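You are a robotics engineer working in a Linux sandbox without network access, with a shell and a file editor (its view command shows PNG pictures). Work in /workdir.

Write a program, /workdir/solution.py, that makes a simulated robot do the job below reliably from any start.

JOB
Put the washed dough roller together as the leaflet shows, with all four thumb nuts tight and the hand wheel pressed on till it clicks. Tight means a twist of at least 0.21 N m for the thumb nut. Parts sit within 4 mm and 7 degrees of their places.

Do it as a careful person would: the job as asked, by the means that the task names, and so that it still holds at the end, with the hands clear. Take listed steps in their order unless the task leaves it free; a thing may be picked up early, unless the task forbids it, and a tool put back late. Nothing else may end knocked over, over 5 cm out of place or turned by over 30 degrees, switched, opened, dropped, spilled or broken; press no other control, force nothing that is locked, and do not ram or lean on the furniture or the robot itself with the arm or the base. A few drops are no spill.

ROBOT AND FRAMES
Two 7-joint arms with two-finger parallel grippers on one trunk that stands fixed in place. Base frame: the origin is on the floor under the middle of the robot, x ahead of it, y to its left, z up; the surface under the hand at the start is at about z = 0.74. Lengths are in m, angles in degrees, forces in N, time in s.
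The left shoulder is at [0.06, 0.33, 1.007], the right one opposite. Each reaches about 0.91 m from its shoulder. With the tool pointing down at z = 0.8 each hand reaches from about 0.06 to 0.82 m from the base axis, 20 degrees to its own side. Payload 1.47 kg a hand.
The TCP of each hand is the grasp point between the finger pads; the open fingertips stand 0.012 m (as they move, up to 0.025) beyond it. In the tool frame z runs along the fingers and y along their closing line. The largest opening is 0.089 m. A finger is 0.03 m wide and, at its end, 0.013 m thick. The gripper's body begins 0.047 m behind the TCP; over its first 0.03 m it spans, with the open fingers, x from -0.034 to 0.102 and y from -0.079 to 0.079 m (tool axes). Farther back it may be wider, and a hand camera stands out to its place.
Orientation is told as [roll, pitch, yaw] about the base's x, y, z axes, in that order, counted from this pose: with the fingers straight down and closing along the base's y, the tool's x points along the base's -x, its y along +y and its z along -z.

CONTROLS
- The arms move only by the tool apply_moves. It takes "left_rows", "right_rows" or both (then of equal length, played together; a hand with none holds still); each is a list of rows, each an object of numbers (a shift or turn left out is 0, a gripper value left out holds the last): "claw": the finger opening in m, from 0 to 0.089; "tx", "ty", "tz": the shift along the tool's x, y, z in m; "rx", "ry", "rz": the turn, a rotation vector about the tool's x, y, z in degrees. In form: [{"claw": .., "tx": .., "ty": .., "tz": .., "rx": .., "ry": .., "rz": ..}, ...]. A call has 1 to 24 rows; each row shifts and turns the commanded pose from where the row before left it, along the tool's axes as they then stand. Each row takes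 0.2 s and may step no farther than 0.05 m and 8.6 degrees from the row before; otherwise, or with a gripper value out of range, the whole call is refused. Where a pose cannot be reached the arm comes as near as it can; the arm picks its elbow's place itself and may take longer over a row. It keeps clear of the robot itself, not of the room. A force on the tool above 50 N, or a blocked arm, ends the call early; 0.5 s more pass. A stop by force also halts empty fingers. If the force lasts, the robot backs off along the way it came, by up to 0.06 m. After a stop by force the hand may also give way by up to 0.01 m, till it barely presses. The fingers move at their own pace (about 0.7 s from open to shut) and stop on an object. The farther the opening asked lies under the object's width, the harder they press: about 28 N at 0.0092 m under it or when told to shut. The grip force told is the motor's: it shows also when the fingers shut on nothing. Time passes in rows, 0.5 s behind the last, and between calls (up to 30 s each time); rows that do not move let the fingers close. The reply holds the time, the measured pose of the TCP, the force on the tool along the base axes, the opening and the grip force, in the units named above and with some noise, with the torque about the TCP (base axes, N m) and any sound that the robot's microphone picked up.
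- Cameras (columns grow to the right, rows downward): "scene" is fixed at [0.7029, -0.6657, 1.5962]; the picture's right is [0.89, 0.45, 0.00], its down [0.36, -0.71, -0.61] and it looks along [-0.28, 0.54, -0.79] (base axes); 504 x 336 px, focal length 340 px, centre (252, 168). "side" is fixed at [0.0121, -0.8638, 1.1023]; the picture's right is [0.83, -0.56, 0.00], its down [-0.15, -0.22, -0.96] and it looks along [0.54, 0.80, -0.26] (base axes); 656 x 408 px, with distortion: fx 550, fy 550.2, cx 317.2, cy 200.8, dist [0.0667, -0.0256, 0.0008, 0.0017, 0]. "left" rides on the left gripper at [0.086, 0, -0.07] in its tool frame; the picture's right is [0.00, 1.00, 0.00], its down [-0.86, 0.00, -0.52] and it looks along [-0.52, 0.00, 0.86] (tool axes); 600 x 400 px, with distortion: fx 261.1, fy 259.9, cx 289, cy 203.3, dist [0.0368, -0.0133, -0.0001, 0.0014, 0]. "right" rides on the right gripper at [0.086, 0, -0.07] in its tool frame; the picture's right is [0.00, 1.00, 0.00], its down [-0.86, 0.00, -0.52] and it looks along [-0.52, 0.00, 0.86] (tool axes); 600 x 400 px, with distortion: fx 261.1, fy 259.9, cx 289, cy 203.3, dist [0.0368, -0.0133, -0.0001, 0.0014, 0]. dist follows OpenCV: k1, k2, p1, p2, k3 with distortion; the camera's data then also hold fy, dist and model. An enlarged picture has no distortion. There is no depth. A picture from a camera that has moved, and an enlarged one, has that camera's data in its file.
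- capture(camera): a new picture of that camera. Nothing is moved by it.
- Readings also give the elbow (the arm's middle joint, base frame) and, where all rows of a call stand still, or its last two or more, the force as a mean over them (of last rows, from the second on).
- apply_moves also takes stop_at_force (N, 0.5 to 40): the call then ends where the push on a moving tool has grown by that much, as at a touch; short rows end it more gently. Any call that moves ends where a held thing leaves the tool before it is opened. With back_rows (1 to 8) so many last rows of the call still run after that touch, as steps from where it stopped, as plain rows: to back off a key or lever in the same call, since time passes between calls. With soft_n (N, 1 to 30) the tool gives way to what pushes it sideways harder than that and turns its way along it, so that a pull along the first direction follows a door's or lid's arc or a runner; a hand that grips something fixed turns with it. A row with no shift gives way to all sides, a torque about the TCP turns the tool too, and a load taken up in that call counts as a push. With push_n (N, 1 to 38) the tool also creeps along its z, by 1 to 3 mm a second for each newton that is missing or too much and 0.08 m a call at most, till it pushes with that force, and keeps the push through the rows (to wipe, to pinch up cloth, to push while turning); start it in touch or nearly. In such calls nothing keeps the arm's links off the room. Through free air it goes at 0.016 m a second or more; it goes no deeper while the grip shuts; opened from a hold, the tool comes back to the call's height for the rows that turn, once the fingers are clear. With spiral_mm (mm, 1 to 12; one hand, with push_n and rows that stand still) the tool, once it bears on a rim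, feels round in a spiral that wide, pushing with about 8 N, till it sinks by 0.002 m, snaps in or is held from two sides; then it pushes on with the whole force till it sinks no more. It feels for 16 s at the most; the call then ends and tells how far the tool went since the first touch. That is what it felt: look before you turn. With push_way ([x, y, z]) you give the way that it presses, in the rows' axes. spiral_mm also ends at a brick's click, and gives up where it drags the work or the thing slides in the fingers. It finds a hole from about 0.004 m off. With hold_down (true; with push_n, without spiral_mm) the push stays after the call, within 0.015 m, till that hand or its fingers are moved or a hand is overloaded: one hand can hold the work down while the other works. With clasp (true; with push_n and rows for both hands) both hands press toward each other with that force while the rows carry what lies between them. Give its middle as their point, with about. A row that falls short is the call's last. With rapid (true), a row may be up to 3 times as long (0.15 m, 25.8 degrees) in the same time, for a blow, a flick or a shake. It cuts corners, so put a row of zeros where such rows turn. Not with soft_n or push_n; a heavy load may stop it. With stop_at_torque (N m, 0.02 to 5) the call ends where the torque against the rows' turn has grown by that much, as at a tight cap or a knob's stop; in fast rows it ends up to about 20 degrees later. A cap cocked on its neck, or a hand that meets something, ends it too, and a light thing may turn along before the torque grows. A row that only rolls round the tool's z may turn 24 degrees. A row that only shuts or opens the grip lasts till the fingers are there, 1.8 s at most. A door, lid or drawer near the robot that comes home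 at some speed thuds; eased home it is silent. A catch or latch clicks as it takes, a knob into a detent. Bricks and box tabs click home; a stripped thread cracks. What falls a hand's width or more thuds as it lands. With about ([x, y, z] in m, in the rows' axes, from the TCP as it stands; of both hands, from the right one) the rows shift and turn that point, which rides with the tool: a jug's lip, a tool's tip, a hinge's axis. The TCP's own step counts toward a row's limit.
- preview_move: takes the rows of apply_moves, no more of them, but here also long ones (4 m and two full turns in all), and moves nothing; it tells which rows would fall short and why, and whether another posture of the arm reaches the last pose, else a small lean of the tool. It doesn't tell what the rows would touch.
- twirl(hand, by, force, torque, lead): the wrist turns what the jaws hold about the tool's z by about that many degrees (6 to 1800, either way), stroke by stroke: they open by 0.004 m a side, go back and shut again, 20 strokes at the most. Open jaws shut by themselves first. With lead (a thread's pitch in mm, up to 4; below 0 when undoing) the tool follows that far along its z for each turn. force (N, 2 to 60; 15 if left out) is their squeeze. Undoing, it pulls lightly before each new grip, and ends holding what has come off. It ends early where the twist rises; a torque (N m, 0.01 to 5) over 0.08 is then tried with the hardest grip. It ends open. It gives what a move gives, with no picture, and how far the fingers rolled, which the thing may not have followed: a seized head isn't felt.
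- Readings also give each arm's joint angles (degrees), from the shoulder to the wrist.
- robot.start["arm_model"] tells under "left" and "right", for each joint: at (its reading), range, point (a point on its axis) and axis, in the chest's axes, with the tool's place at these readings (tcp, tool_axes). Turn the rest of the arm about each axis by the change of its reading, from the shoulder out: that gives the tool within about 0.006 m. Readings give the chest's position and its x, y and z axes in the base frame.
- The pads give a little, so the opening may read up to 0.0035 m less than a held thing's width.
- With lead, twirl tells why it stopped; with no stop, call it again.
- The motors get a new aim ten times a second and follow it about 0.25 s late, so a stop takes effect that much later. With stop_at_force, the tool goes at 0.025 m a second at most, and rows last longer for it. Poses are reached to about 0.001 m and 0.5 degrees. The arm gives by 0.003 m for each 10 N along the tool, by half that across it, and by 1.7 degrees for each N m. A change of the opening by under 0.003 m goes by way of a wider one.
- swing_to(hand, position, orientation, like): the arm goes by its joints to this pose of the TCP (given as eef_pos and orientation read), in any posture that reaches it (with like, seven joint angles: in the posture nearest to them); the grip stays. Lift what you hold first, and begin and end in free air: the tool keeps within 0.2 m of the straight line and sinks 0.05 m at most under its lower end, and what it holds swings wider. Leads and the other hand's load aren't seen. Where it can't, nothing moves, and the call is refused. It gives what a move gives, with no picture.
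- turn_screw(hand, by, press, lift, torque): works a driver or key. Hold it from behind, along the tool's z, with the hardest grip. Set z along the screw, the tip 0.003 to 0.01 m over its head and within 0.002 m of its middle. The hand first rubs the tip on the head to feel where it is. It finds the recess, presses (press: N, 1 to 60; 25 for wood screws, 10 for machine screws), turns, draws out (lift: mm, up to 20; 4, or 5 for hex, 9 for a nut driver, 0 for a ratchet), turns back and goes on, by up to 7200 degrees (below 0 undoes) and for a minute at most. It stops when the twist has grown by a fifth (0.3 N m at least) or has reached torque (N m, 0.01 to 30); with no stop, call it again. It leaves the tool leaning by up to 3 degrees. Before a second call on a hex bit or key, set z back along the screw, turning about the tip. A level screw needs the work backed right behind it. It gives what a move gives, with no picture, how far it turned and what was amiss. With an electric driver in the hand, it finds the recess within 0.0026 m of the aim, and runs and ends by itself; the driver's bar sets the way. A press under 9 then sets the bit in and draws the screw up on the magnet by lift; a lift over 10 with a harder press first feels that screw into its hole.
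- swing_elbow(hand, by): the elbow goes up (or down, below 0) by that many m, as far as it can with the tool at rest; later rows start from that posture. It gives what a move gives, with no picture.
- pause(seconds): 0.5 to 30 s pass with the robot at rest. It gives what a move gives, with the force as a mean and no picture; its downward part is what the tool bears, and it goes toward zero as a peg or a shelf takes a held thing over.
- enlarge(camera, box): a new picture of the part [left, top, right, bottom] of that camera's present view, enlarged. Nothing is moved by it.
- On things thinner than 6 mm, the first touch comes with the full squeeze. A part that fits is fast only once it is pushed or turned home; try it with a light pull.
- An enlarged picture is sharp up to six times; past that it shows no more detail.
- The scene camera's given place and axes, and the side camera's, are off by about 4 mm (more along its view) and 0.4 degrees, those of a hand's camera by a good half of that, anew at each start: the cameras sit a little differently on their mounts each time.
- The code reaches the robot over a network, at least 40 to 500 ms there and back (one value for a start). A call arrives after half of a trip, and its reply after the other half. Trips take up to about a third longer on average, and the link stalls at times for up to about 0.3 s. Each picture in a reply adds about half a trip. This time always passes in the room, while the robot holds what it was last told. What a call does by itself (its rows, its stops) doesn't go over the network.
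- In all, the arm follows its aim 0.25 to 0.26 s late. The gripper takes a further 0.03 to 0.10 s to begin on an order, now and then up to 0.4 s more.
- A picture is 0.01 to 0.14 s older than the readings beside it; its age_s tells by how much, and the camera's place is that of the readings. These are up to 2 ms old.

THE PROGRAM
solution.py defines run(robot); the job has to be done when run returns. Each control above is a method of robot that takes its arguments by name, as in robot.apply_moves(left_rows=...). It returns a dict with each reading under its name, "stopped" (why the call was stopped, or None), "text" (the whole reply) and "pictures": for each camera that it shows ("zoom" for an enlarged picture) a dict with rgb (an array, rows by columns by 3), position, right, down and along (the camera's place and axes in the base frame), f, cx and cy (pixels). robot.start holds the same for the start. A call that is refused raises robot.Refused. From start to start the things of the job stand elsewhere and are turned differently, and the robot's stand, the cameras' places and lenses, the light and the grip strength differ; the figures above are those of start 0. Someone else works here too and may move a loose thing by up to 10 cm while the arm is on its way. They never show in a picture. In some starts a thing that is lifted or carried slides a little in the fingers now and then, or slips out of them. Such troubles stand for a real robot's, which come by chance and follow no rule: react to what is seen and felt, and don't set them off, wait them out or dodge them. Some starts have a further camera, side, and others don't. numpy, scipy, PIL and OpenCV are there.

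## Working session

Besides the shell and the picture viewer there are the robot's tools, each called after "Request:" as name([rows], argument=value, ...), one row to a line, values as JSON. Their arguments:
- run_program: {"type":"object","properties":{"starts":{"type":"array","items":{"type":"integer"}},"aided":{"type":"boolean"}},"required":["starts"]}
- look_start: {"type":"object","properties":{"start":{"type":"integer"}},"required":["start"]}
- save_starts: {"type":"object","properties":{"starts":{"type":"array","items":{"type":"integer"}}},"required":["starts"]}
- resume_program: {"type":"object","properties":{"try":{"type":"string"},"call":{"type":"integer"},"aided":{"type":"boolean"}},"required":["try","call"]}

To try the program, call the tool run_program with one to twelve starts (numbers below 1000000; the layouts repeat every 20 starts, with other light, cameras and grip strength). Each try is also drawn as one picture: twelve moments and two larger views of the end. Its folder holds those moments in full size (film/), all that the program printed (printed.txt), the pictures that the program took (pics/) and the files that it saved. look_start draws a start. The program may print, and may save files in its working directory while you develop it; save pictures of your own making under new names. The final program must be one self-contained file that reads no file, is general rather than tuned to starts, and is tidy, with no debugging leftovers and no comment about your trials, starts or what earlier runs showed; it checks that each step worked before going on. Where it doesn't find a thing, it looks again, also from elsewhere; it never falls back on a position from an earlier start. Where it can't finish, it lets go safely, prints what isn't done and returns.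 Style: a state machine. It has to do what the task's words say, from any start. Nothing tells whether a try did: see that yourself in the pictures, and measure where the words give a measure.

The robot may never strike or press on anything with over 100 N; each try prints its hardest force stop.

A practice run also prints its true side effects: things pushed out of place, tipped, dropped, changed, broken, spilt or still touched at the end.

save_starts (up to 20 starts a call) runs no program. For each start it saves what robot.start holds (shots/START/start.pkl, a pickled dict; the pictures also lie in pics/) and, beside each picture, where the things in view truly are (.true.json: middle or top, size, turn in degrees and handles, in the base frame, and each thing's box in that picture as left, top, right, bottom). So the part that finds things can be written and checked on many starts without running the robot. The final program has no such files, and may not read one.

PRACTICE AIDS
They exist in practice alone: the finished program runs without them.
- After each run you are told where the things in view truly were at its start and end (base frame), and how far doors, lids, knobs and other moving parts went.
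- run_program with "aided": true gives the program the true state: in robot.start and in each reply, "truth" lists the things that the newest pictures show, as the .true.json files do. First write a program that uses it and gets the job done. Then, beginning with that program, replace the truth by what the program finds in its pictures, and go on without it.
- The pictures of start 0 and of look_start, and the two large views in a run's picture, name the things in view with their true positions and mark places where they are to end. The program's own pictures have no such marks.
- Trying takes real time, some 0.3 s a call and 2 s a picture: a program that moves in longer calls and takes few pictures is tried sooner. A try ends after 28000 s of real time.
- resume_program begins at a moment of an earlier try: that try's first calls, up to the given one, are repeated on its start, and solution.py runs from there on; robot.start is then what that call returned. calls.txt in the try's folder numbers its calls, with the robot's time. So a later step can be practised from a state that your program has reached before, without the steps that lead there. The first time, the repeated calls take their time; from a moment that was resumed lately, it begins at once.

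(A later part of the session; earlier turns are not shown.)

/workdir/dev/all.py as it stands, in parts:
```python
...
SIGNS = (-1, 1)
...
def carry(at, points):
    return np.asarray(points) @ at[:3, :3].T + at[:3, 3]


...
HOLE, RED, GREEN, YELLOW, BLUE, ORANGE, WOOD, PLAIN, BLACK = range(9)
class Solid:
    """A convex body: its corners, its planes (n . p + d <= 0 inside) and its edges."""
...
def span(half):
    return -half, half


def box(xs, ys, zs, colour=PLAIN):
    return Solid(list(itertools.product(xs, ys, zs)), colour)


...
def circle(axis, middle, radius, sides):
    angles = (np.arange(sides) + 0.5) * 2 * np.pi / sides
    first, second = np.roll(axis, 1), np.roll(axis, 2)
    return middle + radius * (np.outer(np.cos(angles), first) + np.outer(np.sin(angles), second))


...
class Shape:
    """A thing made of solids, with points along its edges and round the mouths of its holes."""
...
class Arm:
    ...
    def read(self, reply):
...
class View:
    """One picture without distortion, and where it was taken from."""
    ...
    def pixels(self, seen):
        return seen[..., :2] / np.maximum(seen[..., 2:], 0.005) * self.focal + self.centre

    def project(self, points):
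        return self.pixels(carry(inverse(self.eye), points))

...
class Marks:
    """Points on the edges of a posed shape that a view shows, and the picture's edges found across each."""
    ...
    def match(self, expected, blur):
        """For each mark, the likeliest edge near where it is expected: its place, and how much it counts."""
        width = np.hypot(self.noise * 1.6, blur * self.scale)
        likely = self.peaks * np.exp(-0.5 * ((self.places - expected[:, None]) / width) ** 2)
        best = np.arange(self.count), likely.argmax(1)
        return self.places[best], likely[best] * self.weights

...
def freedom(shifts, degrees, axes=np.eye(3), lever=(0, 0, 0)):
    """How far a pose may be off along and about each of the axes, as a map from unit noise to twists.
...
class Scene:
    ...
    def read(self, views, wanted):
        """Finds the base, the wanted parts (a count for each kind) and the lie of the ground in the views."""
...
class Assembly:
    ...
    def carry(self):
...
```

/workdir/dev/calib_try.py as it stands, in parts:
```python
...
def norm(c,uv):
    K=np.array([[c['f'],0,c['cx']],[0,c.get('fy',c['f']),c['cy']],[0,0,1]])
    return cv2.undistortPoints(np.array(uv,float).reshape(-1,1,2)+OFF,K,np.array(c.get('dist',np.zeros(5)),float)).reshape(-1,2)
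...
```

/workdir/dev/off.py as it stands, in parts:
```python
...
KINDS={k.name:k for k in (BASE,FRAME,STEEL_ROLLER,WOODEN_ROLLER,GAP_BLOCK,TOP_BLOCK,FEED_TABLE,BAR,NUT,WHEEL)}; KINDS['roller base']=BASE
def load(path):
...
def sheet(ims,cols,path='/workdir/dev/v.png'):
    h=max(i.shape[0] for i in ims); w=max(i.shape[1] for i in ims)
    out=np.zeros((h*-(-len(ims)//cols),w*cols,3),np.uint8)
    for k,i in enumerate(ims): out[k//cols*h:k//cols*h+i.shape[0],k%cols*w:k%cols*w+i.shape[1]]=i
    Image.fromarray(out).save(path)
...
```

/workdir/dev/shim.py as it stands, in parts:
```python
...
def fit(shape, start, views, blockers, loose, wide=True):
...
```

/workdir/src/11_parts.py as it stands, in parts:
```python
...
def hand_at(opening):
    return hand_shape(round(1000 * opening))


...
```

Request:
run_program(starts=[0,11], aided=true)

```text
start 0: the program ran to its end; ended at 434 s after 187 calls; force stops 0; side effects: none; picture: runs/017_start0/film.png
truly, at the start (base frame, m): roller base middle [0.379, -0.058, 0.821], turned 95.0 degrees; steel roller middle [0.381, 0.25, 0.769], turned -180.0 degrees; wooden roller middle [0.456, 0.26, 0.769], turned -180.0 degrees; side frame middle [0.56, -0.24, 0.81], turned -90.0 degrees; gap block middle [0.469, -0.375, 0.765], turned -102.0 degrees; top block middle [0.732, -0.353, 0.753], turned -149.0 degrees; top bar middle [0.615, 0.335, 0.761], turned -180.0 degrees; feed table middle [0.734, 0.276, 0.753], turned 73.0 degrees; side frame middle [0.56, -0.31, 0.81], turned -90.0 degrees; gap block middle [0.518, -0.172, 0.756], turned 53.0 degrees; top block middle [0.424, -0.296, 0.762], turned 27.0 degrees; top bar middle [0.615, 0.185, 0.761], turned -180.0 degrees; feed table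 middle [0.537, 0.288, 0.762], turned -99.0 degrees; hand wheel middle [0.561, -0.412, 0.775], turned 178.0 degrees; thumb nut middle [0.69, -0.294, 0.747], turned -169.0 degrees; thumb nut middle [0.575, -0.117, 0.747], turned -59.0 degrees
truly, at the end (base frame, m): roller base middle [0.379, -0.058, 0.821], turned 95.0 degrees; steel roller middle [0.378, -0.047, 0.794], turned 5.0 degrees; wooden roller middle [0.456, 0.26, 0.769], turned -180.0 degrees; side frame middle [0.387, -0.142, 0.815], turned -86.0 degrees; gap block middle [0.373, 0.027, 0.818], turned -85.0 degrees; top block middle [0.732, -0.353, 0.753], turned -149.0 degrees; top bar middle [0.615, 0.335, 0.761], turned -180.0 degrees; feed table middle [0.734, 0.276, 0.753], turned 73.0 degrees; side frame middle [0.373, 0.026, 0.815], turned -85.0 degrees; gap block middle [0.387, -0.142, 0.818], turned 94.0 degrees; top block middle [0.424, -0.296, 0.762], turned 27.0 degrees; top bar middle [0.615, 0.185, 0.761], turned -180.0 degrees; feed table middle [0.537, 0.288, 0.762], turned -99.0 degrees; hand wheel middle [0.561, -0.412, 0.775], turned 178.0 degrees; thumb nut middle [0.69, -0.294, 0.747], turned -169.0 degrees; thumb nut middle [0.575, -0.117, 0.747], turned -59.0 degrees
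Trouble in trying to bring it before its seat: the gap block cannot be brought home in this grip
Not done: 2 x feed table
Not done: 1 x wooden roller
Not done: 2 x top block
Not done: 2 x top bar
Not done: 4 x thumb nut
Not done: 1 x hand wheel
sim 434 s, real 695 s, cpu 70 s, 187 calls, 239 MB

start 11: the program ran to its end; ended at 338 s after 155 calls; force stops 0; side effects: none; picture: runs/017_start11/film.png
truly, at the start (base frame, m): roller base middle [0.508, -0.039, 0.821], turned -174.0 degrees; steel roller middle [0.381, 0.3, 0.769], turned -180.0 degrees; wooden roller middle [0.456, 0.31, 0.769], turned -180.0 degrees; side frame middle [0.555, -0.177, 0.81], turned -91.0 degrees; gap block middle [0.523, -0.462, 0.756], turned -42.0 degrees; top block middle [0.587, -0.424, 0.758], turned -140.0 degrees; top bar middle [0.615, 0.385, 0.761], turned -180.0 degrees; feed table middle [0.712, 0.39, 0.753], turned 79.0 degrees; side frame middle [0.554, -0.247, 0.81], turned -91.0 degrees; gap block middle [0.363, -0.461, 0.756], turned 109.0 degrees; top block middle [0.665, -0.29, 0.753], turned -169.0 degrees; top bar middle [0.615, 0.235, 0.761], turned -180.0 degrees; feed table middle [0.535, 0.229, 0.762], turned -90.0 degrees; hand wheel middle [0.552, -0.349, 0.775], turned 177.0 degrees; thumb nut middle [0.449, -0.221, 0.756], turned 102.0 degrees; thumb nut middle [0.388, -0.159, 0.756], turned 6.0 degrees
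truly, at the end (base frame, m): roller base middle [0.508, -0.039, 0.821], turned -174.0 degrees; steel roller middle [0.498, -0.041, 0.794], turned 96.0 degrees; wooden roller middle [0.456, 0.31, 0.769], turned -180.0 degrees; side frame middle [0.423, -0.048, 0.815], turned 6.0 degrees; gap block middle [0.592, -0.029, 0.818], turned 6.0 degrees; top block middle [0.587, -0.424, 0.757], turned -140.0 degrees; top bar middle [0.615, 0.385, 0.761], turned -180.0 degrees; feed table middle [0.712, 0.39, 0.753], turned 79.0 degrees; side frame middle [0.592, -0.03, 0.815], turned 6.0 degrees; gap block middle [0.423, -0.048, 0.818], turned -174.0 degrees; top block middle [0.665, -0.29, 0.753], turned -169.0 degrees; top bar middle [0.615, 0.235, 0.761], turned -180.0 degrees; feed table middle [0.535, 0.229, 0.762], turned -90.0 degrees; hand wheel middle [0.551, -0.349, 0.775], turned 1.0 degrees; thumb nut middle [0.449, -0.221, 0.756], turned 102.0 degrees; thumb nut middle [0.388, -0.159, 0.756], turned 6.0 degrees
Not done: 2 x feed table
Not done: 1 x wooden roller
Not done: 2 x top block
Not done: 2 x top bar
Not done: 4 x thumb nut
Not done: 1 x hand wheel
sim 338 s, real 575 s, cpu 65 s, 155 calls, 231 MB
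```

```bash
cd /workdir && cut -c1-215 runs/017_start0/log.txt | sed 's/ e\[.*\]//' | sed -n '14,175p'
```

```text
   50.0    69 #22   fit find_base base v12 sup 0.26 n 1988 d[-3.8  0.8 -0.1] r[ 0.   0.  -1.3] err [-0.8  0.8 -0.1] yaw -0.3 tilt 0.0/0
   50.0    69 #22   fit find_base base v12 sup 0.12 n 1864 d[-5.4  0.8  0. ] r[ 0.   0.  -2.7] err -
   50.0    70 #22   fit find_base base v12 sup 0.10 n 1911 d[-2.7  3.  -0. ] r[ 0.   0.  -2.5] err -
   50.0    70 #22   fit find_base base v12 sup 0.62 n 1986 d[ 0.  -0.1 -0.1] r[ 0.  0. -0.] err [-0.3  0.  -0.2] yaw -0.3 tilt 0.0/0
   50.0    92 #22   scene [('base', [379, -58, 746]), ('side frame', [560, -240, 810]), ('side frame', [560, -310, 810]), ('steel roller', [380, 249, 769]), ('feed table', [536, 288, 762]), ('feed table', [733, 276,
   50.0    95 #22 CHOOSE None
   50.0    95 #22 PLAN side frame
   50.0   118 #23   plan right cost 0.8 grip p[  0.  25. 110.] z[ 0.  0. -1.] w0.02 open 0.038 pick 0.0 goal [-85.   0.  14.] 0.4s
   50.0   118 #23 PICK side frame
   83.5   124 #24      r 21r  p[ 585.1 -240.3  913.3] o[  -0.1    0.2 -179.9] F[ 0.   0.2 -0.2] T[0.02, -0.01, -0.02] w38.0 
   83.5   126 #25   fit pick side frame v[13] sup 0.73 n 106 d[-0.1 -0.1  0.1] r[0.  0.1 0. ] err [-0.   0.   0.3] yaw 0.1 tilt 0.0/0
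   83.5   126 #25   fit pick side frame v[13] sup 0.73 n 106 d[-0.  0.  0.] r[0. 0. 0.] err [-0.   0.   0.3] yaw 0.1 tilt 0.1/0
   87.1   129 #26      r 8r {'stop_at_force': 5} p[ 585.5 -240.   867. ] o[   0.1   -0.3 -179.9] F[-0.1  0.2 -0.4] T[0.02, -0.03, -0.02] w38.0 
   89.0   132 #27      r 6r {'stop_at_force': 5} p[ 584.6 -240.1  858.3] o[  -0.1    0.1 -179.8] F[0.2 0.3 0.2] T[-0.03, -0.01, -0.01] w38.0 
   90.2   134 #28      r 1r  p[ 584.6 -240.1  858.4] o[  -0.1    0.1 -179.8] F[-0.1 -0.1  0.2] T[-0.01, 0.03, 0.01] w20.0 
   92.2   138 #29      r 6r  p[ 584.8 -240.   884.1] o[  -0.1    0.2 -179.8] F[-0.2 -0.1 -1.9] T[0.03, -0.09, -0.01] w20.0 
   92.2   138 #29 CARRY side frame
   95.7   144 #30      r 13r  p[ 410.5 -140.7 1024.4] o[   0.2   -0.3 -175.5] F[ 0.2 -0.2 -2.1] T[0.0, -0.05, 0.02] w20.0 
   95.7   146 #31   fit measure side frame v[14] sup 0.80 n 150 d[0.  0.  0.5] r[ 0.2  0.1 -0. ] err [-0.3  0.1  0. ] yaw 0.5 tilt 0.4/0
   95.7   146 #31   fit measure side frame v[14] sup 0.80 n 150 d[0.1 0.1 0.6] r[ 0.2  0.2 -0. ] err [-0.2  0.1  0.2] yaw 0.5 tilt 0.5/0
   95.7   147 #31   fit measure base v[14] sup 0.62 n 193 d[ 0.2 -0.1 -0. ] r[0. 0. 0.] err [-0.1 -0.1 -0.2] yaw -0.3 tilt 0.0/0
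   95.7   147 #31 INSERT side frame
   98.2   150 #32      r 4r {'stop_at_force': 5} p[ 410.8 -140.7 1016.1] o[   0.     0.3 -175.5] F[-0.  -0.3 -1.8] T[0.02, -0.06, 0.01] w20.0 
   99.5   153 #33      r 3r  p[ 410.1 -139.8 1014.3] o[   0.     0.4 -175. ] F[ 0.   0.2 -1.9] T[-0.01, -0.02, -0.02] w20.0 
  100.9   155 #34      r 3r  p[ 409.9 -141.1 1014.8] o[   0.2    0.  -175. ] F[ 0.1 -0.  -2.1] T[-0.02, -0.07, 0.01] w20.0 
  108.3   168 #35      r 24r {'stop_at_force': 5} p[ 411.  -140.5  877. ] o[   0.2    0.1 -175.5] F[-0.3  0.5 -0.6] T[0.0, -0.05, -0.01] w20.0 
  110.5   172 #36      r 9r {'stop_at_force': 5} p[ 411.2 -140.4  863.2] o[   0.1    0.1 -175.5] F[-0.9  0.   0.3] T[-0.01, -0.05, 0.0] w20.0 stopped in row 6 (right hand): the force on the tool
  110.5   172 #36 RELEASE side frame
  111.7   174 #37      r 1r  p[ 411.2 -140.4  863.3] o[   0.1    0.1 -175.5] F[0.1 0.1 0. ] T[-0.01, 0.03, -0.02] w28.6 
  113.6   176 #38      r 6r  p[ 411.1 -140.3  883.1] o[   0.1    0.1 -175.5] F[-0.2  0.1  0.1] T[0.0, 0.01, -0.02] w28.6 
  115.8   179 #39      r 7r  p[ 410.  -140.6 1014.3] o[   0.1    0.1 -175.5] F[-0.4  0.1  0.3] T[0.01, 0.03, 0.0] w28.6 
  115.8   179 #39 CHECK side frame
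  118.1   182 #40      r 6r  p[ 338.  -170.  1033.3] o[   0.2    0.2 -150.1] F[-0.5 -0.3  0.1] T[0.0, 0.0, -0.02] w28.6 
  120.5   186 #42      r 6r  p[344.6 -19.6 981.8] o[  -0.2   -0.2 -150.1] F[0.2 0.5 0.4] T[0.01, 0.0, 0.0] w28.6 
  120.5   188 #43   fit check side frame v[15, 16] sup 0.79 n 315 d[ 0.7  0.5 -0.1] r[-0.  -0.  -0.2] err [-0.4 -0.2  0. ] yaw 0.5 tilt 0.0/0
  120.5   188 #43 CHOOSE side frame
  120.5   188 #43 PLAN side frame
  120.5   189 #44   plan right cost 0.8 grip p[  0.  25. 110.] z[ 0.  0. -1.] w0.02 open 0.038 pick 0.0 goal [85.  0. 14.] 0.2s
  120.5   189 #44 PICK side frame
  125.1   194 #45      r 13r  p[ 585.  -310.1  914.2] o[   0.     0.2 -179.9] F[ 0.6 -0.3 -0.5] T[0.0, 0.0, 0.02] w37.4 
  125.1   196 #46   fit pick side frame v[17] sup 0.71 n 106 d[ 0.1 -0.1  0. ] r[ 0. -0. -0.] err [0.  0.2 0.4] yaw 0.1 tilt 0.0/0
  125.1   196 #46   fit pick side frame v[17] sup 0.71 n 106 d[0. 0. 0.] r[ 0. -0.  0.] err [0.  0.2 0.4] yaw 0.1 tilt 0.0/0
  128.7   199 #47      r 8r {'stop_at_force': 5} p[ 584.5 -310.1  867.2] o[   0.3   -0.3 -179.9] F[ 0.2 -0.2 -0.1] T[-0.02, 0.03, 0.04] w37.4 
  130.7   202 #48      r 6r {'stop_at_force': 5} p[ 584.7 -309.2  859.3] o[   0.     0.1 -179.9] F[0.1 0.2 0.1] T[0.0, 0.05, -0.01] w37.4 
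  132.0   204 #49      r 1r  p[ 584.6 -309.2  859.2] o[   0.     0.1 -179.9] F[0.  0.2 0.1] T[0.03, 0.0, 0.04] w20.0 
  133.9   208 #50      r 6r  p[ 585.  -309.2  884.4] o[   0.     0.2 -179.9] F[-0.4  0.2 -1.4] T[-0.01, -0.03, 0.01] w20.0 
  133.9   208 #50 CARRY side frame
  138.3   216 #51      r 17r  p[ 397.5   27.8 1026.3] o[  -0.5   -0.1 -175.3] F[ 0.1  0.  -2.4] T[-0.02, -0.04, 0.0] w20.0 
  138.3   218 #52   fit measure side frame v[18] sup 0.83 n 161 d[ 0.1 -0.1  0.5] r[-0.3  0.2  0. ] err [ 0.1 -0.2  0.7] yaw -0.3 tilt 0.4/0
  138.3   218 #52   fit measure side frame v[18] sup 0.83 n 161 d[ 0.2 -0.2  0.6] r[-0.3  0.2  0. ] err [ 0.1 -0.3  0.8] yaw -0.3 tilt 0.4/0
  138.3   218 #52   fit measure base v[18] sup 0.56 n 153 d[ 0.3  0.3 -0. ] r[ 0.  0. -0.] err [ 0.2  0.2 -0.2] yaw -0.3 tilt 0.0/0
  138.3   218 #52 INSERT side frame
  140.8   221 #53      r 5r {'stop_at_force': 5} p[ 397.1   29.4 1016. ] o[   0.     0.1 -175.3] F[-0.2 -0.1 -1.9] T[0.03, -0.02, 0.02] w20.0 
  142.2   224 #54      r 3r  p[ 396.3   28.7 1014.8] o[   0.     0.2 -175.3] F[-0.1 -0.1 -1.5] T[0.0, -0.03, 0.02] w20.0 
  143.5   226 #55      r 3r  p[ 396.3   28.7 1015.8] o[   0.     0.2 -175.3] F[-0.2 -0.2 -2.3] T[-0.01, -0.04, -0.02] w20.0 
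  150.9   241 #56      r 24r {'stop_at_force': 5} p[397.5  29.6 888. ] o[  -0.4    0.  -175.3] F[-0.1 -1.8 -1.9] T[-0.17, -0.03, -0.03] w20.0 stopped in row 24 (right hand): the force on the too
  152.3   244 #57      r 3r  p[396.5  29.3 891.1] o[  -0.5    0.  -175.3] F[ 0.  -0.1 -1.5] T[0.0, -0.02, 0.01] w20.0 
  155.5   250 #58      r 12r {'stop_at_force': 7} p[396.9  28.5 864.3] o[   0.     0.2 -175.3] F[ 0.7 -0.2  0.7] T[0.06, 0.06, -0.01] w20.0 stopped in row 11 (right hand): the force on the tool 
  155.5   250 #58 RELEASE side frame
  156.7   252 #59      r 1r  p[396.9  28.5 864.3] o[   0.     0.2 -175.3] F[-0.2 -0.2 -0.3] T[-0.01, 0.01, 0.01] w28.5 
  158.7   254 #60      r 6r  p[397.   28.3 884.6] o[   0.     0.2 -175.3] F[ 0.2 -0.1  0.3] T[-0.01, -0.03, 0.02] w28.5 
  160.9   257 #61      r 7r  p[ 397.3   27.5 1014.7] o[   0.     0.2 -175.3] F[ 0.  -0.1  0.3] T[0.01, 0.03, -0.02] w28.5 
  160.9   257 #61 CHECK side frame
  163.0   259 #62      r 5r  p[ 317.6   19.6 1034. ] o[   0.     0.1 -171.2] F[-0.3  0.   0.3] T[0.0, 0.03, -0.01] w28.5 
  165.8   264 #64      r 8r  p[292.7 129.7 980.8] o[   0.    -0.1 -131.5] F[ 0.1  0.2 -0.1] T[0.03, -0.02, 0.01] w28.5 
  165.8   266 #65   fit check side frame v[19, 20] sup 0.80 n 327 d[ 0.4 -0.9  0.2] r[ 0.   0.1 -0. ] err [-0.3  0.   0.2] yaw -0.3 tilt 0.1/0
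  165.8   266 #65 CHOOSE side frame
  165.8   266 #65 PLAN steel roller
  165.8   275 #66    preview left hand would fall short: row 3, 4, 5, 6, 7 (row 3: the arm would meet the other arm; short by 0.135 m and 0.0 degrees; no clear posture reaches the last pose from here; it does with t
  165.8   276 #67    preview left hand would fall short: row 3 (row 3: the arm would meet the other arm; short by 0.135 m and 0.0 degrees; no clear posture reaches the last pose from here; it does with the tool turn
  165.8   283 #68    preview left hand would fall short: row 5, 6, 7 (row 5: the arm would meet the other arm; short by 0.082 m and 39.0 degrees; no clear posture reaches the last pose from here; it does with the to
  165.8   294 #70    preview left hand would fall short: row 3, 4, 5, 6, 7 (row 3: the arm would meet the other arm; short by 0.145 m and 0.0 degrees; no clear posture reaches the last pose from here; it does with t
  165.8   295 #71    preview left hand would fall short: row 3 (row 3: the arm would meet the other arm; short by 0.145 m and 0.0 degrees; no clear posture reaches the last pose from here; it does with the tool turn
  165.8   301 #72   plan right cost 3.1 grip p[-21.4   0.   14.7] z[-0.2  0.  -1. ] w0.04 open 0.058 pick 0.3 goal [ 0.  0. 54.] 12.5s
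  165.8   301 #72 PICK steel roller
  183.3   304 #73      r 8r  p[380.3 279.8 839.1] o[ -0.2  10.4 -89.7] F[ 0.4  0.7 -0.2] T[-0.03, -0.01, 0.01] w57.8 
  183.3   306 #74   fit pick steel roller v[21] sup 0.67 n 206 d[ 0.4  1.7 -0.1] r[-0.7  0.   0. ] err [-0.5  0.6 -0.4] yaw 0.1 tilt 0.4/90
  183.3   306 #74   fit pick steel roller v[21] sup 0.68 n 206 d[-0. -0. -0.] r[-0.1  0.   0. ] err [-0.5  0.5 -0.4] yaw 0.1 tilt 0.5/90
  186.9   309 #75      r 8r {'stop_at_force': 5} p[379.8 283.  791.5] o[ -0.2   9.6 -89.8] F[-0.2 -0.1 -0.3] T[-0.01, -0.05, 0.02] w57.8 
  188.9   311 #76      r 6r {'stop_at_force': 5} p[380.6 282.6 783. ] o[  0.4   9.3 -89.7] F[ 0.  -0.1 -0. ] T[0.0, -0.03, -0.02] w57.8 
  190.3   312 #77      r 3r  p[380.6 282.6 783.1] o[  0.2   9.8 -90.2] F[-0.2  0.2 -0.2] T[0.01, 0.02, -0.02] w57.8 
  191.7   313 #78      r 3r  p[380.1 282.1 782.5] o[ -0.2   9.5 -89.8] F[-0.1 -0.3  0.3] T[0.0, 0.0, -0.01] w57.8 
  193.5   316 #79      r 1r  p[380.1 282.1 782.6] o[ -0.2   9.6 -89.8] F[-0.1 -0.1  0.2] T[-0.04, 0.04, 0.01] w39.9 
  195.5   320 #80      r 6r  p[380.3 282.2 807.2] o[ -0.2   9.7 -89.8] F[-0.  -0.1 -4.1] T[0.1, 0.01, -0.03] w39.9 
  195.5   320 #80 CARRY steel roller
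  201.3   329 #81      r 24r  p[380.4 -15.9 969.1] o[  3.5   5.9 125.3] F[-0.1  0.1 -3.5] T[-0.09, -0.07, 0.0] w39.9 
  203.5   333 #82      r 7r  p[379.7 -78.4 951.4] o[ 0.3 10.3 94.8] F[ 0.1  0.2 -4.7] T[-0.09, 0.03, 0.03] w39.9 
  203.5   335 #83   fit measure steel roller v[22] sup 0.61 n 139 d[-0.  -0.   0.1] r[0.  0.  0.1] err [-0.2 -1.2  0.1] yaw 22.8 tilt 0.4/91
  203.5   335 #83   fit measure steel roller v[22] sup 0.60 n 139 d[-0.  -0.   0.1] r[0.  0.  0.1] err [-0.2 -1.2  0.2] yaw 22.8 tilt 0.3/91
  203.5   335 #83   fit measure base v[22] sup 0.55 n 98 d[-0.3 -0.1 -0. ] r[0. 0. 0.] err [-0.1  0.1 -0.3] yaw -0.3 tilt 0.0/0
  203.5   335 #83 INSERT steel roller
  207.3   340 #84      r 8r {'stop_at_force': 5} p[380.5 -78.9 903.1] o[-0.3  9.8 94.1] F[ 0.5  0.1 -3.9] T[-0.09, -0.03, 0.01] w39.9 
  208.7   342 #85      r 3r  p[380.5 -79.1 902.9] o[-0.3 10.  94.6] F[ 0.1 -0.  -4. ] T[-0.08, 0.0, 0.01] w39.9 
  215.2   352 #86      r 24r {'stop_at_force': 5} p[381.  -79.4 807.8] o[ 0.3  9.6 94.8] F[-0.2 -0.6 -3.3] T[0.05, 0.01, -0.04] w39.9 stopped in row 23 (right hand): the force on the tool change
  215.2   352 #86 RELEASE steel roller
  216.3   354 #87      r 1r  p[381.  -79.2 807.9] o[ 0.1 10.  94.7] F[-0.1 -0.2 -0.7] T[-0.03, -0.01, 0.01] w49.1 
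  218.3   357 #88      r 6r  p[381.2 -79.4 827.7] o[ 0.1 10.  94.7] F[ 0.2 -0.1 -0.1] T[-0.01, -0.03, -0.01] w49.1 
  220.3   359 #89      r 6r  p[382.  -80.  940.2] o[ 0.1 10.  94.7] F[-0.2  0.   0.6] T[-0.01, -0.01, -0.01] w49.1 
  220.3   359 #89 CHECK steel roller
  222.7   361 #90      r 6r  p[ 367.6    7.2 1013.3] o[  0.1   0.1 100.7] F[0.1 0.3 0.1] T[-0.01, 0.02, -0.02] w49.1 
  228.3   368 #92      r 22r  p[319.5  -2.8 977. ] o[  0.1   0.1 -99.6] F[ 0.1 -0.2 -0. ] T[0.01, -0.01, -0.01] w49.1 
  228.3   371 #93   fit check steel roller v[23, 24] sup 0.59 n 286 d[ 0.1  1.2 -1.4] r[-1.   0.5 -0. ] err [ 0.1  0.5 -1.6] yaw -0.3 tilt 1.1/90
  228.3   371 #93 CHOOSE steel roller
  232.0   374 #94      r 8r  p[ 431.7 -187.1  973.5] o[   0.1    0.  -120.9] F[ 0.5 -0.8 -0.4] T[0.02, 0.0, 0.02] w49.1 
  234.6   379 #96      r 7r  p[ 589.4 -176.7  946.8] o[   0.    -0.1 -120.9] F[ 0.3 -0.  -0.1] T[0.01, -0.01, 0.01] w49.1 
  234.6   381 #97   orient gap block v[25, 26] sup 0.57 n 273 d[ 0.9  0.5 -5.3] z[-0.2  0.2 10. ] err [-0.6  0.6  0.7] yaw -0.9 tilt 1.7/0 0.7s
  234.6   381 #97 PLAN gap block
  234.6   385 #98   plan right cost 3.0 grip p[ 0.   0.  23.8] z[ 0.  0. -1.] w0.028 open 0.046 pick 0.1 goal [-85.   0.  78.] 1.5s
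  234.6   385 #98 PICK gap block
  241.4   390 #99      r 15r  p[ 519.3 -170.4  835.5] o[  1.3  -1.3 142. ] F[-0.3 -0.  -0.1] T[0.01, 0.0, 0.02] w45.8 
  241.4   391 #100   fit pick gap block v[27, 25, 26] sup 0.49 n 383 d[-0.  -0.1 -0.6] r[-0.1  0.1 -0.1] err [-0.6  0.5  0.2] yaw -1.0 tilt 1.7/0
  241.4   392 #100   fit pick gap block v[27] sup 0.42 n 119 d[ 0.  -0.8 -0.1] r[-1.4  0.9  1.9] err [-0.6 -0.3  0.1] yaw 0.9 tilt 3.2/0
  245.0   395 #101      r 8r {'stop_at_force': 5} p[ 517.5 -170.5  788.4] o[  1.6  -0.9 142.1] F[-0.3 -0.1 -0.1] T[0.0, 0.01, 0.02] w45.8 
  247.0   397 #102      r 6r {'stop_at_force': 5} p[ 518.2 -171.5  780. ] o[  1.6  -0.9 142.1] F[ 0.2 -0.1 -0.1] T[-0.02, 0.0, 0.05] w45.8 
  248.3   399 #103      r 1r  p[ 518.3 -171.4  780.2] o[  1.6  -0.9 141.9] F[-0.1 -0.2  0.2] T[-0.01, -0.01, 0.02] w27.9 
  250.3   402 #104      r 6r  p[ 518.4 -170.5  804.6] o[  1.6  -0.8 141.9] F[ 0.1 -0.1 -0.1] T[0.01, 0.01, 0.0] w27.6 
  250.3   402 #104 CARRY gap block
  254.0   410 #105      r 14r  p[ 385.3 -142.9  955.1] o[  -0.1    0.1 -175.4] F[ 0.2  0.2 -0.6] T[0.01, 0.01, -0.01] w27.6 
  254.0   412 #106   fit measure gap block v[28] sup 0.37 n 114 d[-0.  -0.  -0.4] r[ 0.1 -0.3  0.1] err [0.1 0.  0.1] yaw 0.7 tilt 0.4/1
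  254.0   412 #106   fit measure gap block v[28] sup 0.33 n 114 d[0.9 0.1 0.7] r[0.1 0.7 0.1] err [1.  0.2 1.1] yaw 0.7 tilt 0.7/1
  254.0   412 #106   fit measure base v[28] sup 0.66 n 140 d[ 0.2  0.2 -0. ] r[ 0.   0.  -0.1] err [ 0.1  0.3 -0.3] yaw -0.4 tilt 0.0/0
  254.0   412 #106 INSERT gap block
  257.5   418 #107      r 7r {'stop_at_force': 5} p[ 386.3 -142.4  921.3] o[   0.1   -0.4 -175.4] F[ 0.1 -0.1 -0.2] T[0.0, 0.01, 0.01] w27.6 
  263.4   429 #108      r 23r {'stop_at_force': 5} p[ 387.2 -142.5  842.1] o[   0.     0.  -175.3] F[0.2 1.  0.5] T[-0.02, 0.04, 0.0] w27.6 stopped in row 21 (right hand): the force on the tool 
  263.4   429 #108 RELEASE gap block
  265.1   431 #109      r 1r  p[ 387.2 -142.5  842.1] o[   0.     0.  -175.3] F[0.  0.1 0.2] T[0.01, 0.01, -0.05] w36.1 
  267.1   434 #110      r 6r  p[ 386.8 -142.8  861.6] o[   0.     0.  -175.3] F[0.  0.1 0.3] T[0.0, -0.02, 0.02] w36.1 
  268.8   436 #111      r 5r  p[ 386.1 -142.9  946.8] o[   0.     0.  -175.3] F[ 0.  -0.1  0.7] T[-0.02, -0.02, 0.01] w36.1 
  268.8   436 #111 CHECK gap block
  271.3   439 #112      r 7r  p[ 306.4 -113.6 1028.7] o[   0.    -0.2 -150.2] F[-0.2 -0.1  0.2] T[0.0, 0.0, 0.01] w36.1 
  273.9   444 #114      r 7r  p[ 305.2 -256.3 1007.4] o[  0.1   0.3 170.1] F[-0.  -0.5 -0.4] T[0.01, 0.01, -0.01] w36.1 
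  273.9   446 #115   fit check gap block v[29, 30] sup 0.58 n 167 d[ 1.3  0.7 -0.2] r[ 1.6 -0.3 -0. ] err [ 0.2  0.2 -0.5] yaw 0.6 tilt 1.6/0
  273.9   446 #115 CHOOSE gap block
  277.2   450 #116      r 7r  p[ 429.9 -334.4  982.1] o[  0.3  -0.1 133.8] F[ 0.6  0.  -0.1] T[-0.01, 0.03, -0.01] w36.1 
  280.0   454 #118      r 8r  p[ 425.2 -241.8  955. ] o[ -0.2   0.2 173.8] F[ 0.2  0.3 -0. ] T[0.02, -0.02, 0.03] w36.1 
  280.0   457 #119   orient gap block v[31, 32] sup 0.65 n 255 d[ 0.6 -1.1 -0.3] z[-0.1 -0.1 10. ] err [ 0.1 -0.1 -0.3] yaw -0.7 tilt 0.7/0 0.9s
  280.0   457 #119 PLAN gap block
  280.0   460 #120   plan right cost 3.0 grip p[ 0.   0.  23.8] z[ 0.  0. -1.] w0.028 open 0.046 pick 0.0 goal [85.  0. 78.] 0.9s
  280.0   460 #120 PICK gap block
  284.8   463 #121      r 7r  p[ 470.1 -375.8  843.5] o[  0.5   0.2 167.1] F[ 0.4  0.1 -0.4] T[0.02, 0.02, 0.01] w45.7 
  284.8   465 #122   fit pick gap block v[33, 31, 32] sup 0.56 n 391 d[ 0.  -0.  -0.1] r[-0.  -0.   0.1] err [ 0.1 -0.1 -0.4] yaw -0.6 tilt 0.7/0
  284.8   465 #122   fit pick gap block v[33] sup 0.42 n 121 d[ 0.1 -0.6  0.2] r[-1.7 -0.1  0.9] err [ 0.2 -0.7 -0.3] yaw 0.3 tilt 2.4/0
  288.4   469 #123      r 8r {'stop_at_force': 5} p[ 467.5 -374.1  795.8] o[  0.8   0.4 167.4] F[ 0.5 -0.  -0.2] T[0.01, -0.01, 0.01] w45.7 
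  290.4   471 #124      r 6r {'stop_at_force': 5} p[ 469.9 -374.5  788.2] o[  0.8   0.4 167.4] F[ 0.3 -0.   0.1] T[-0.01, -0.02, -0.03] w45.7 
  291.8   473 #125      r 3r  p[ 469.3 -374.8  788. ] o[  0.4   0.1 167.4] F[0.5 0.2 0. ] T[0.0, 0.02, 0.01] w45.7 
  293.2   475 #126      r 1r  p[ 469.2 -374.8  787.9] o[  0.4   0.1 167.4] F[ 0.2 -0.2 -0.2] T[-0.01, 0.01, 0.02] w27.7 
  295.1   478 #127      r 6r  p[ 468.6 -375.   812.9] o[  0.4   0.1 167.4] F[ 0.1 -0.   0. ] T[0.04, 0.0, -0.01] w27.7 
  295.1   478 #127 CARRY gap block
  299.7   486 #128      r 18r  p[371.9  27.8 955. ] o[   0.    -0.1 -175.3] F[-0.2  0.1 -0.3] T[0.02, 0.02, -0.01] w27.7 
  299.7   488 #129   fit measure gap block v[34] sup 0.34 n 110 d[-0.3 -0.1 -0.5] r[ 0.1 -0.2  0.1] err [-0.7 -0.4 -0.9] yaw -0.2 tilt 0.1/0
  299.7   488 #129   fit measure gap block v[34] sup 0.41 n 105 d[ 1.7 -0.6  1.7] r[-0.5 -0.1 -0.2] err [ 1.2 -0.9  1.3] yaw -0.5 tilt 0.5/0
  299.7   488 #129   fit measure base v[34] sup 0.65 n 144 d[-0.2  0.  -0.1] r[0.  0.  0.1] err [-0.1  0.3 -0.4] yaw -0.3 tilt 0.0/0
  299.7   488 #129 TROUBLE carry Trouble('the gap block cannot be brought home in this grip')
  299.7   488 #129 SET_DOWN gap block
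  305.3   498 #130      r 18r  p[ 467.6 -374.7  842. ] o[  0.2   0.4 167.8] F[ 0.2 -0.1 -0.9] T[-0.02, 0.01, -0.04] w27.7 
  308.3   503 #131      r 7r {'stop_at_force': 3} p[ 469.  -373.1  796. ] o[  0.2   0.4 167.3] F[ 0.1 -0.4 -0.3] T[0.0, 0.0, -0.01] w27.7 
  310.3   507 #132      r 13r {'stop_at_force': 3} p[ 469.1 -373.3  788.2] o[  0.2   0.5 167.3] F[-0.2  1.1 -0.4] T[-0.01, -0.01, 0.0] w27.7 stopped in row 6 (right hand): the force on the tool 
  311.4   509 #133      r 1r  p[ 469.2 -373.4  788.2] o[  0.    0.2 167.4] F[-0.2  0.1  0.3] T[-0.01, -0.01, -0.01] w36.7 
  313.4   511 #134      r 6r  p[ 469.3 -373.2  807.3] o[  0.    0.2 167.4] F[ 0.2 -0.3 -0.2] T[-0.03, 0.01, -0.01] w36.7 
  314.8   513 #135      r 3r  p[ 469.2 -374.   831.1] o[  0.    0.2 167.4] F[ 0.2  0.1 -0.2] T[-0.02, 0.0, 0.01] w36.7 
  314.8   513 #135 RECOVER gap block
  318.4   517 #136      r 14r  p[ 469.5 -373.5 1010.9] o[  0.    0.2 167.4] F[-0.1  0.1  0.1] T[-0.01, 0.02, 0.04] w36.7 
```

```bash
cd /workdir && cat > dev/rec.py <<'E'
"""load rec.pkl of a run"""
exec(open('/workdir/dev/off.py').read())
class Rec:
    def __init__(s,run):
        s.run=run; s.raw={}; s.events=[]; s.cache={}
        f=open(f'/workdir/runs/{run}/rec.pkl','rb')
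        while True:
            try: e=pickle.load(f)
            except Exception: break
            if e[0]=='view': s.raw[e[1]]=e[2]
            else: s.events.append(e)
    def view(s,i):
        d=s.raw[i]; v=View.__new__(View)
        v.camera=type('Cam',(),dict(mount=d['mount'],cast=d['cast'],side=d['side']))()
        v.rgb=cv2.imdecode(np.frombuffer(d['png'],np.uint8),1); v.focal=d['focal']; v.centre=d['centre']; v.tool=d['tool']
        v.size=np.array(v.rgb.shape[1::-1]); v.matrix=np.vstack([np.c_[np.diag(v.focal),v.centre],Z]); v.hand=hand_at(d['opening']),v.tool; v.likenesses={}
        return v
    def fits(s,who=None,name=None):
        for e in s.events:
            if e[0]=='fit' and who in(None,e[1]) and (name is None or e[3] in name):
                yield types.SimpleNamespace(who=e[1],n=e[2],kind=KINDS[e[3]],start=e[4],ids=e[5],blockers=bodies_of(e[6]),loose=e[7],wide=e[8],at=e[9][0],support=e[9][1],count=e[9][2],truth=e[10])
    def orients(s):
        for e in s.events:
            if e[0]=='orient': yield types.SimpleNamespace(n=e[1],kind=KINDS[e[2]],start=e[3],exact=e[4],ids=e[5],blockers=bodies_of(e[6]),at=e[7][0],support=e[7][1],count=e[7][2],truth=e[8])
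def bodies_of(l): return [(KINDS[n[5:]].bulk if n.startswith('bulk:') else KINDS[n].shape,a) for n,a in l]
def crop(v,shape,at,blockers=(),size=440,pad=.25,marks=True):
    px=v.project(carry(at,shape.corners)); lo,hi=px.min(0),px.max(0); lo=np.maximum(lo,0); hi=np.minimum(hi,v.size); c=(lo+hi)/2; h=max((hi-lo).max()*(.5+pad),10); k=size/(2*h)
    M=np.array([[k,0,size/2-k*c[0]],[0,k,size/2-k*c[1]]]); im=cv2.warpAffine(v.rgb,M,(size,size),flags=cv2.INTER_CUBIC)
    m=Marks(v,shape,at,list(blockers),.002,2000)
    if m.count>=8 and marks:
        pl,w=m.match(np.zeros(m.count),0)
        for u,ww in zip(m.pixels@M[:,:2].T+M[:,2],w/np.maximum(m.weights,.01)): cv2.circle(im,(int(u[0]*16),int(u[1]*16)),20,(0,255,255) if ww>.3 else (255,0,255),-1,cv2.LINE_AA,4)
    return im
def truth_err(kind,at,truth):
    ts=[t for t in truth if KINDS.get(t['name']) is kind]; c=carry(at,kind.shape.middle)
    d=min([c-t['centre'] for t in ts],key=np.linalg.norm,default=np.ones(3))
    return d*1000 if np.linalg.norm(d)<.03 else np.full(3,np.nan)
E
cat > /tmp/t.py <<'E'
exec(open('/workdir/dev/rec.py').read())
r=Rec('017_start0'); ims=[]
fs=[f for f in r.fits(name=['gap block'])]
for f in fs:
    if (f.who=='measure' and f.ids in([34],)) or (f.who=='pick' and f.ids==[33,31,32]):
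        for i in f.ids: ims.append(crop(r.view(i),f.kind.shape,f.at,f.blockers))
ims.append(crop(r.view(34),f.kind.shape,[f for f in fs if f.ids==[34]][0].at,marks=False))
sheet(ims,3)
E
python /tmp/t.py
```

```text
(no output)
```

View /workdir/dev/v.png

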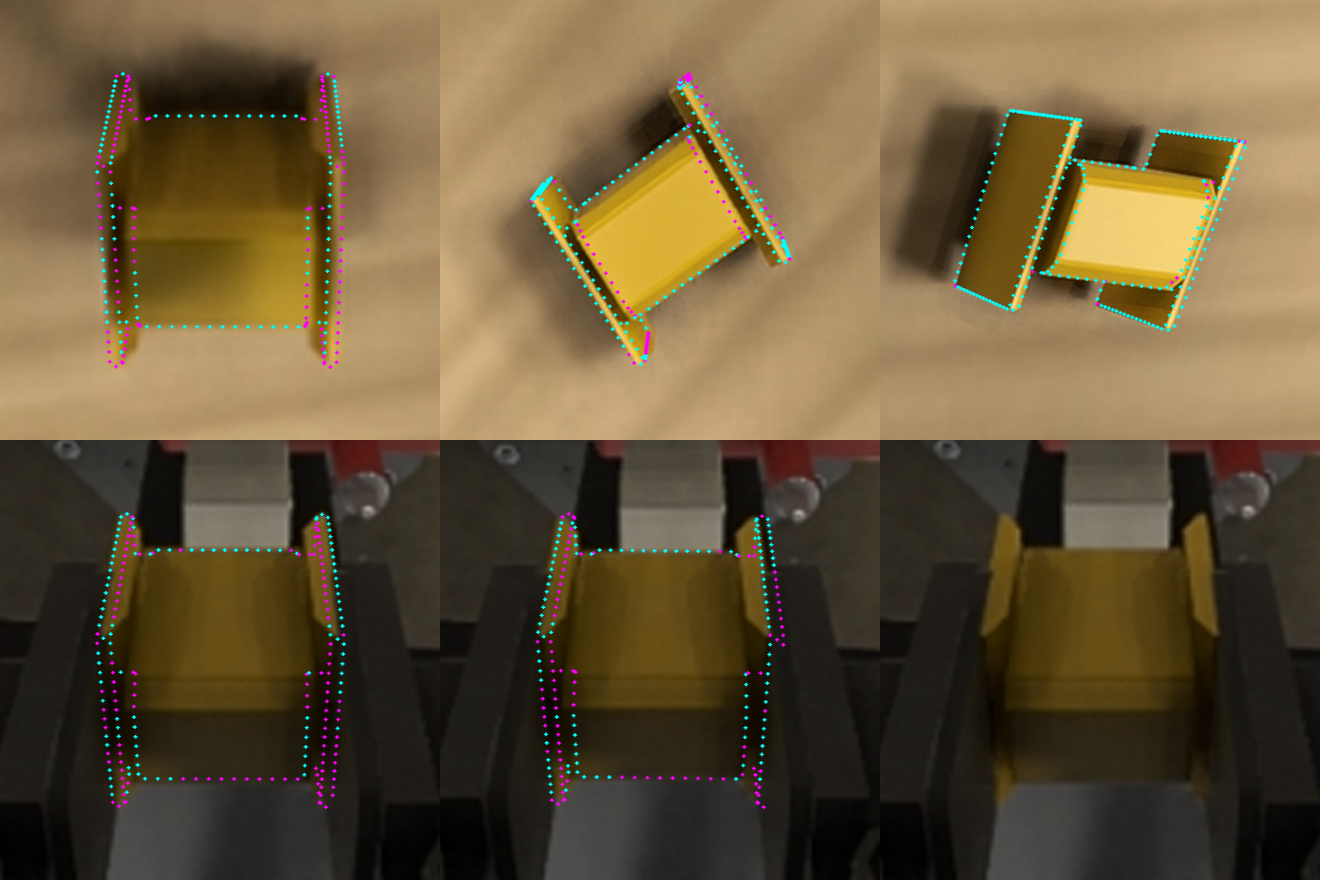

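```bash
cd /workdir && cat > dev/t_block.py <<'E'
exec(open('/workdir/dev/rec.py').read())
def shp(p,height=.032,colour=YELLOW):
    p={k:v/1000 for k,v in p.items()}; half=p['half']
    core=[(x,j*y,k*z) for x in span(p['cx']) for j in SIGNS for k in SIGNS for y,z in((p['cy'],half-p['cz']),(p['cy']-p['cc'],half))]
    solids=[Solid(core,colour)]
    if p['cx']<p['fi']: solids.append(box(span(p['fi']),span(p['cy']),span(half-p['cz']-.001),colour))
    solids+=[Solid([(i*x,y,k*z) for y in span(p['fy']) for k in SIGNS for x,z in((p['fo'],p['fz']),(p['fo']-p['ft'],p['fz']),(p['fi'],p['fz']-p['fc']))],colour) for i in SIGNS]
    return Shape(solids,spacing=.0015)
name=sys.argv[1]; data=[]
for run in sys.argv[2:]:
    r=Rec(run)
    for f in r.fits('pick',[name]):
        if len(f.ids)==3: data.append((f.at,[r.view(i) for i in f.ids]))
col=KINDS[name].shape.solids[0].colour
p=dict(half=16,cx=10.5,cy=8,cz=3,cc=2.5,fi=11,fo=14,ft=.8,fz=13,fc=3,fy=14)
if name=='top block': p.update(half=13,fz=10)
def score(p):
    s=shp(p,colour=col); return np.mean([fit(s,at,vs,[],freedom(.001,2),wide=False).support for at,vs in data])
best=score(p); print(len(data),best)
for step in(1,.5,.25):
    for k in p:
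        for sg in(1,-1):
            while True:
                q=dict(p); q[k]+=sg*step
                if q[k]<=.1: break
                s=score(q)
                if s>best+.001: best,p=s,q
                else: break
    print(step,round(best,3),p)
s=shp(p,colour=col); sheet([crop(v,s,fit(s,at,vs,[],freedom(.001,2),wide=False).at) for at,vs in data[:2] for v in vs],3)
E
python dev/t_block.py "gap block" 017_start0 017_start11
```

```text
5 0.600995456063563
1 0.61 {'half': 16, 'cx': 10.5, 'cy': 8, 'cz': 3, 'cc': 2.5, 'fi': 11, 'fo': 13, 'ft': 0.8, 'fz': 13, 'fc': 3, 'fy': 14}
0.5 0.676 {'half': 16.5, 'cx': 10.5, 'cy': 8, 'cz': 3.5, 'cc': 2.5, 'fi': 11, 'fo': 13.5, 'ft': 0.8, 'fz': 12.5, 'fc': 3, 'fy': 14}
0.25 0.685 {'half': 16.5, 'cx': 10.75, 'cy': 8, 'cz': 3.5, 'cc': 2.5, 'fi': 11, 'fo': 13.5, 'ft': 0.8, 'fz': 12.5, 'fc': 3, 'fy': 14}
```

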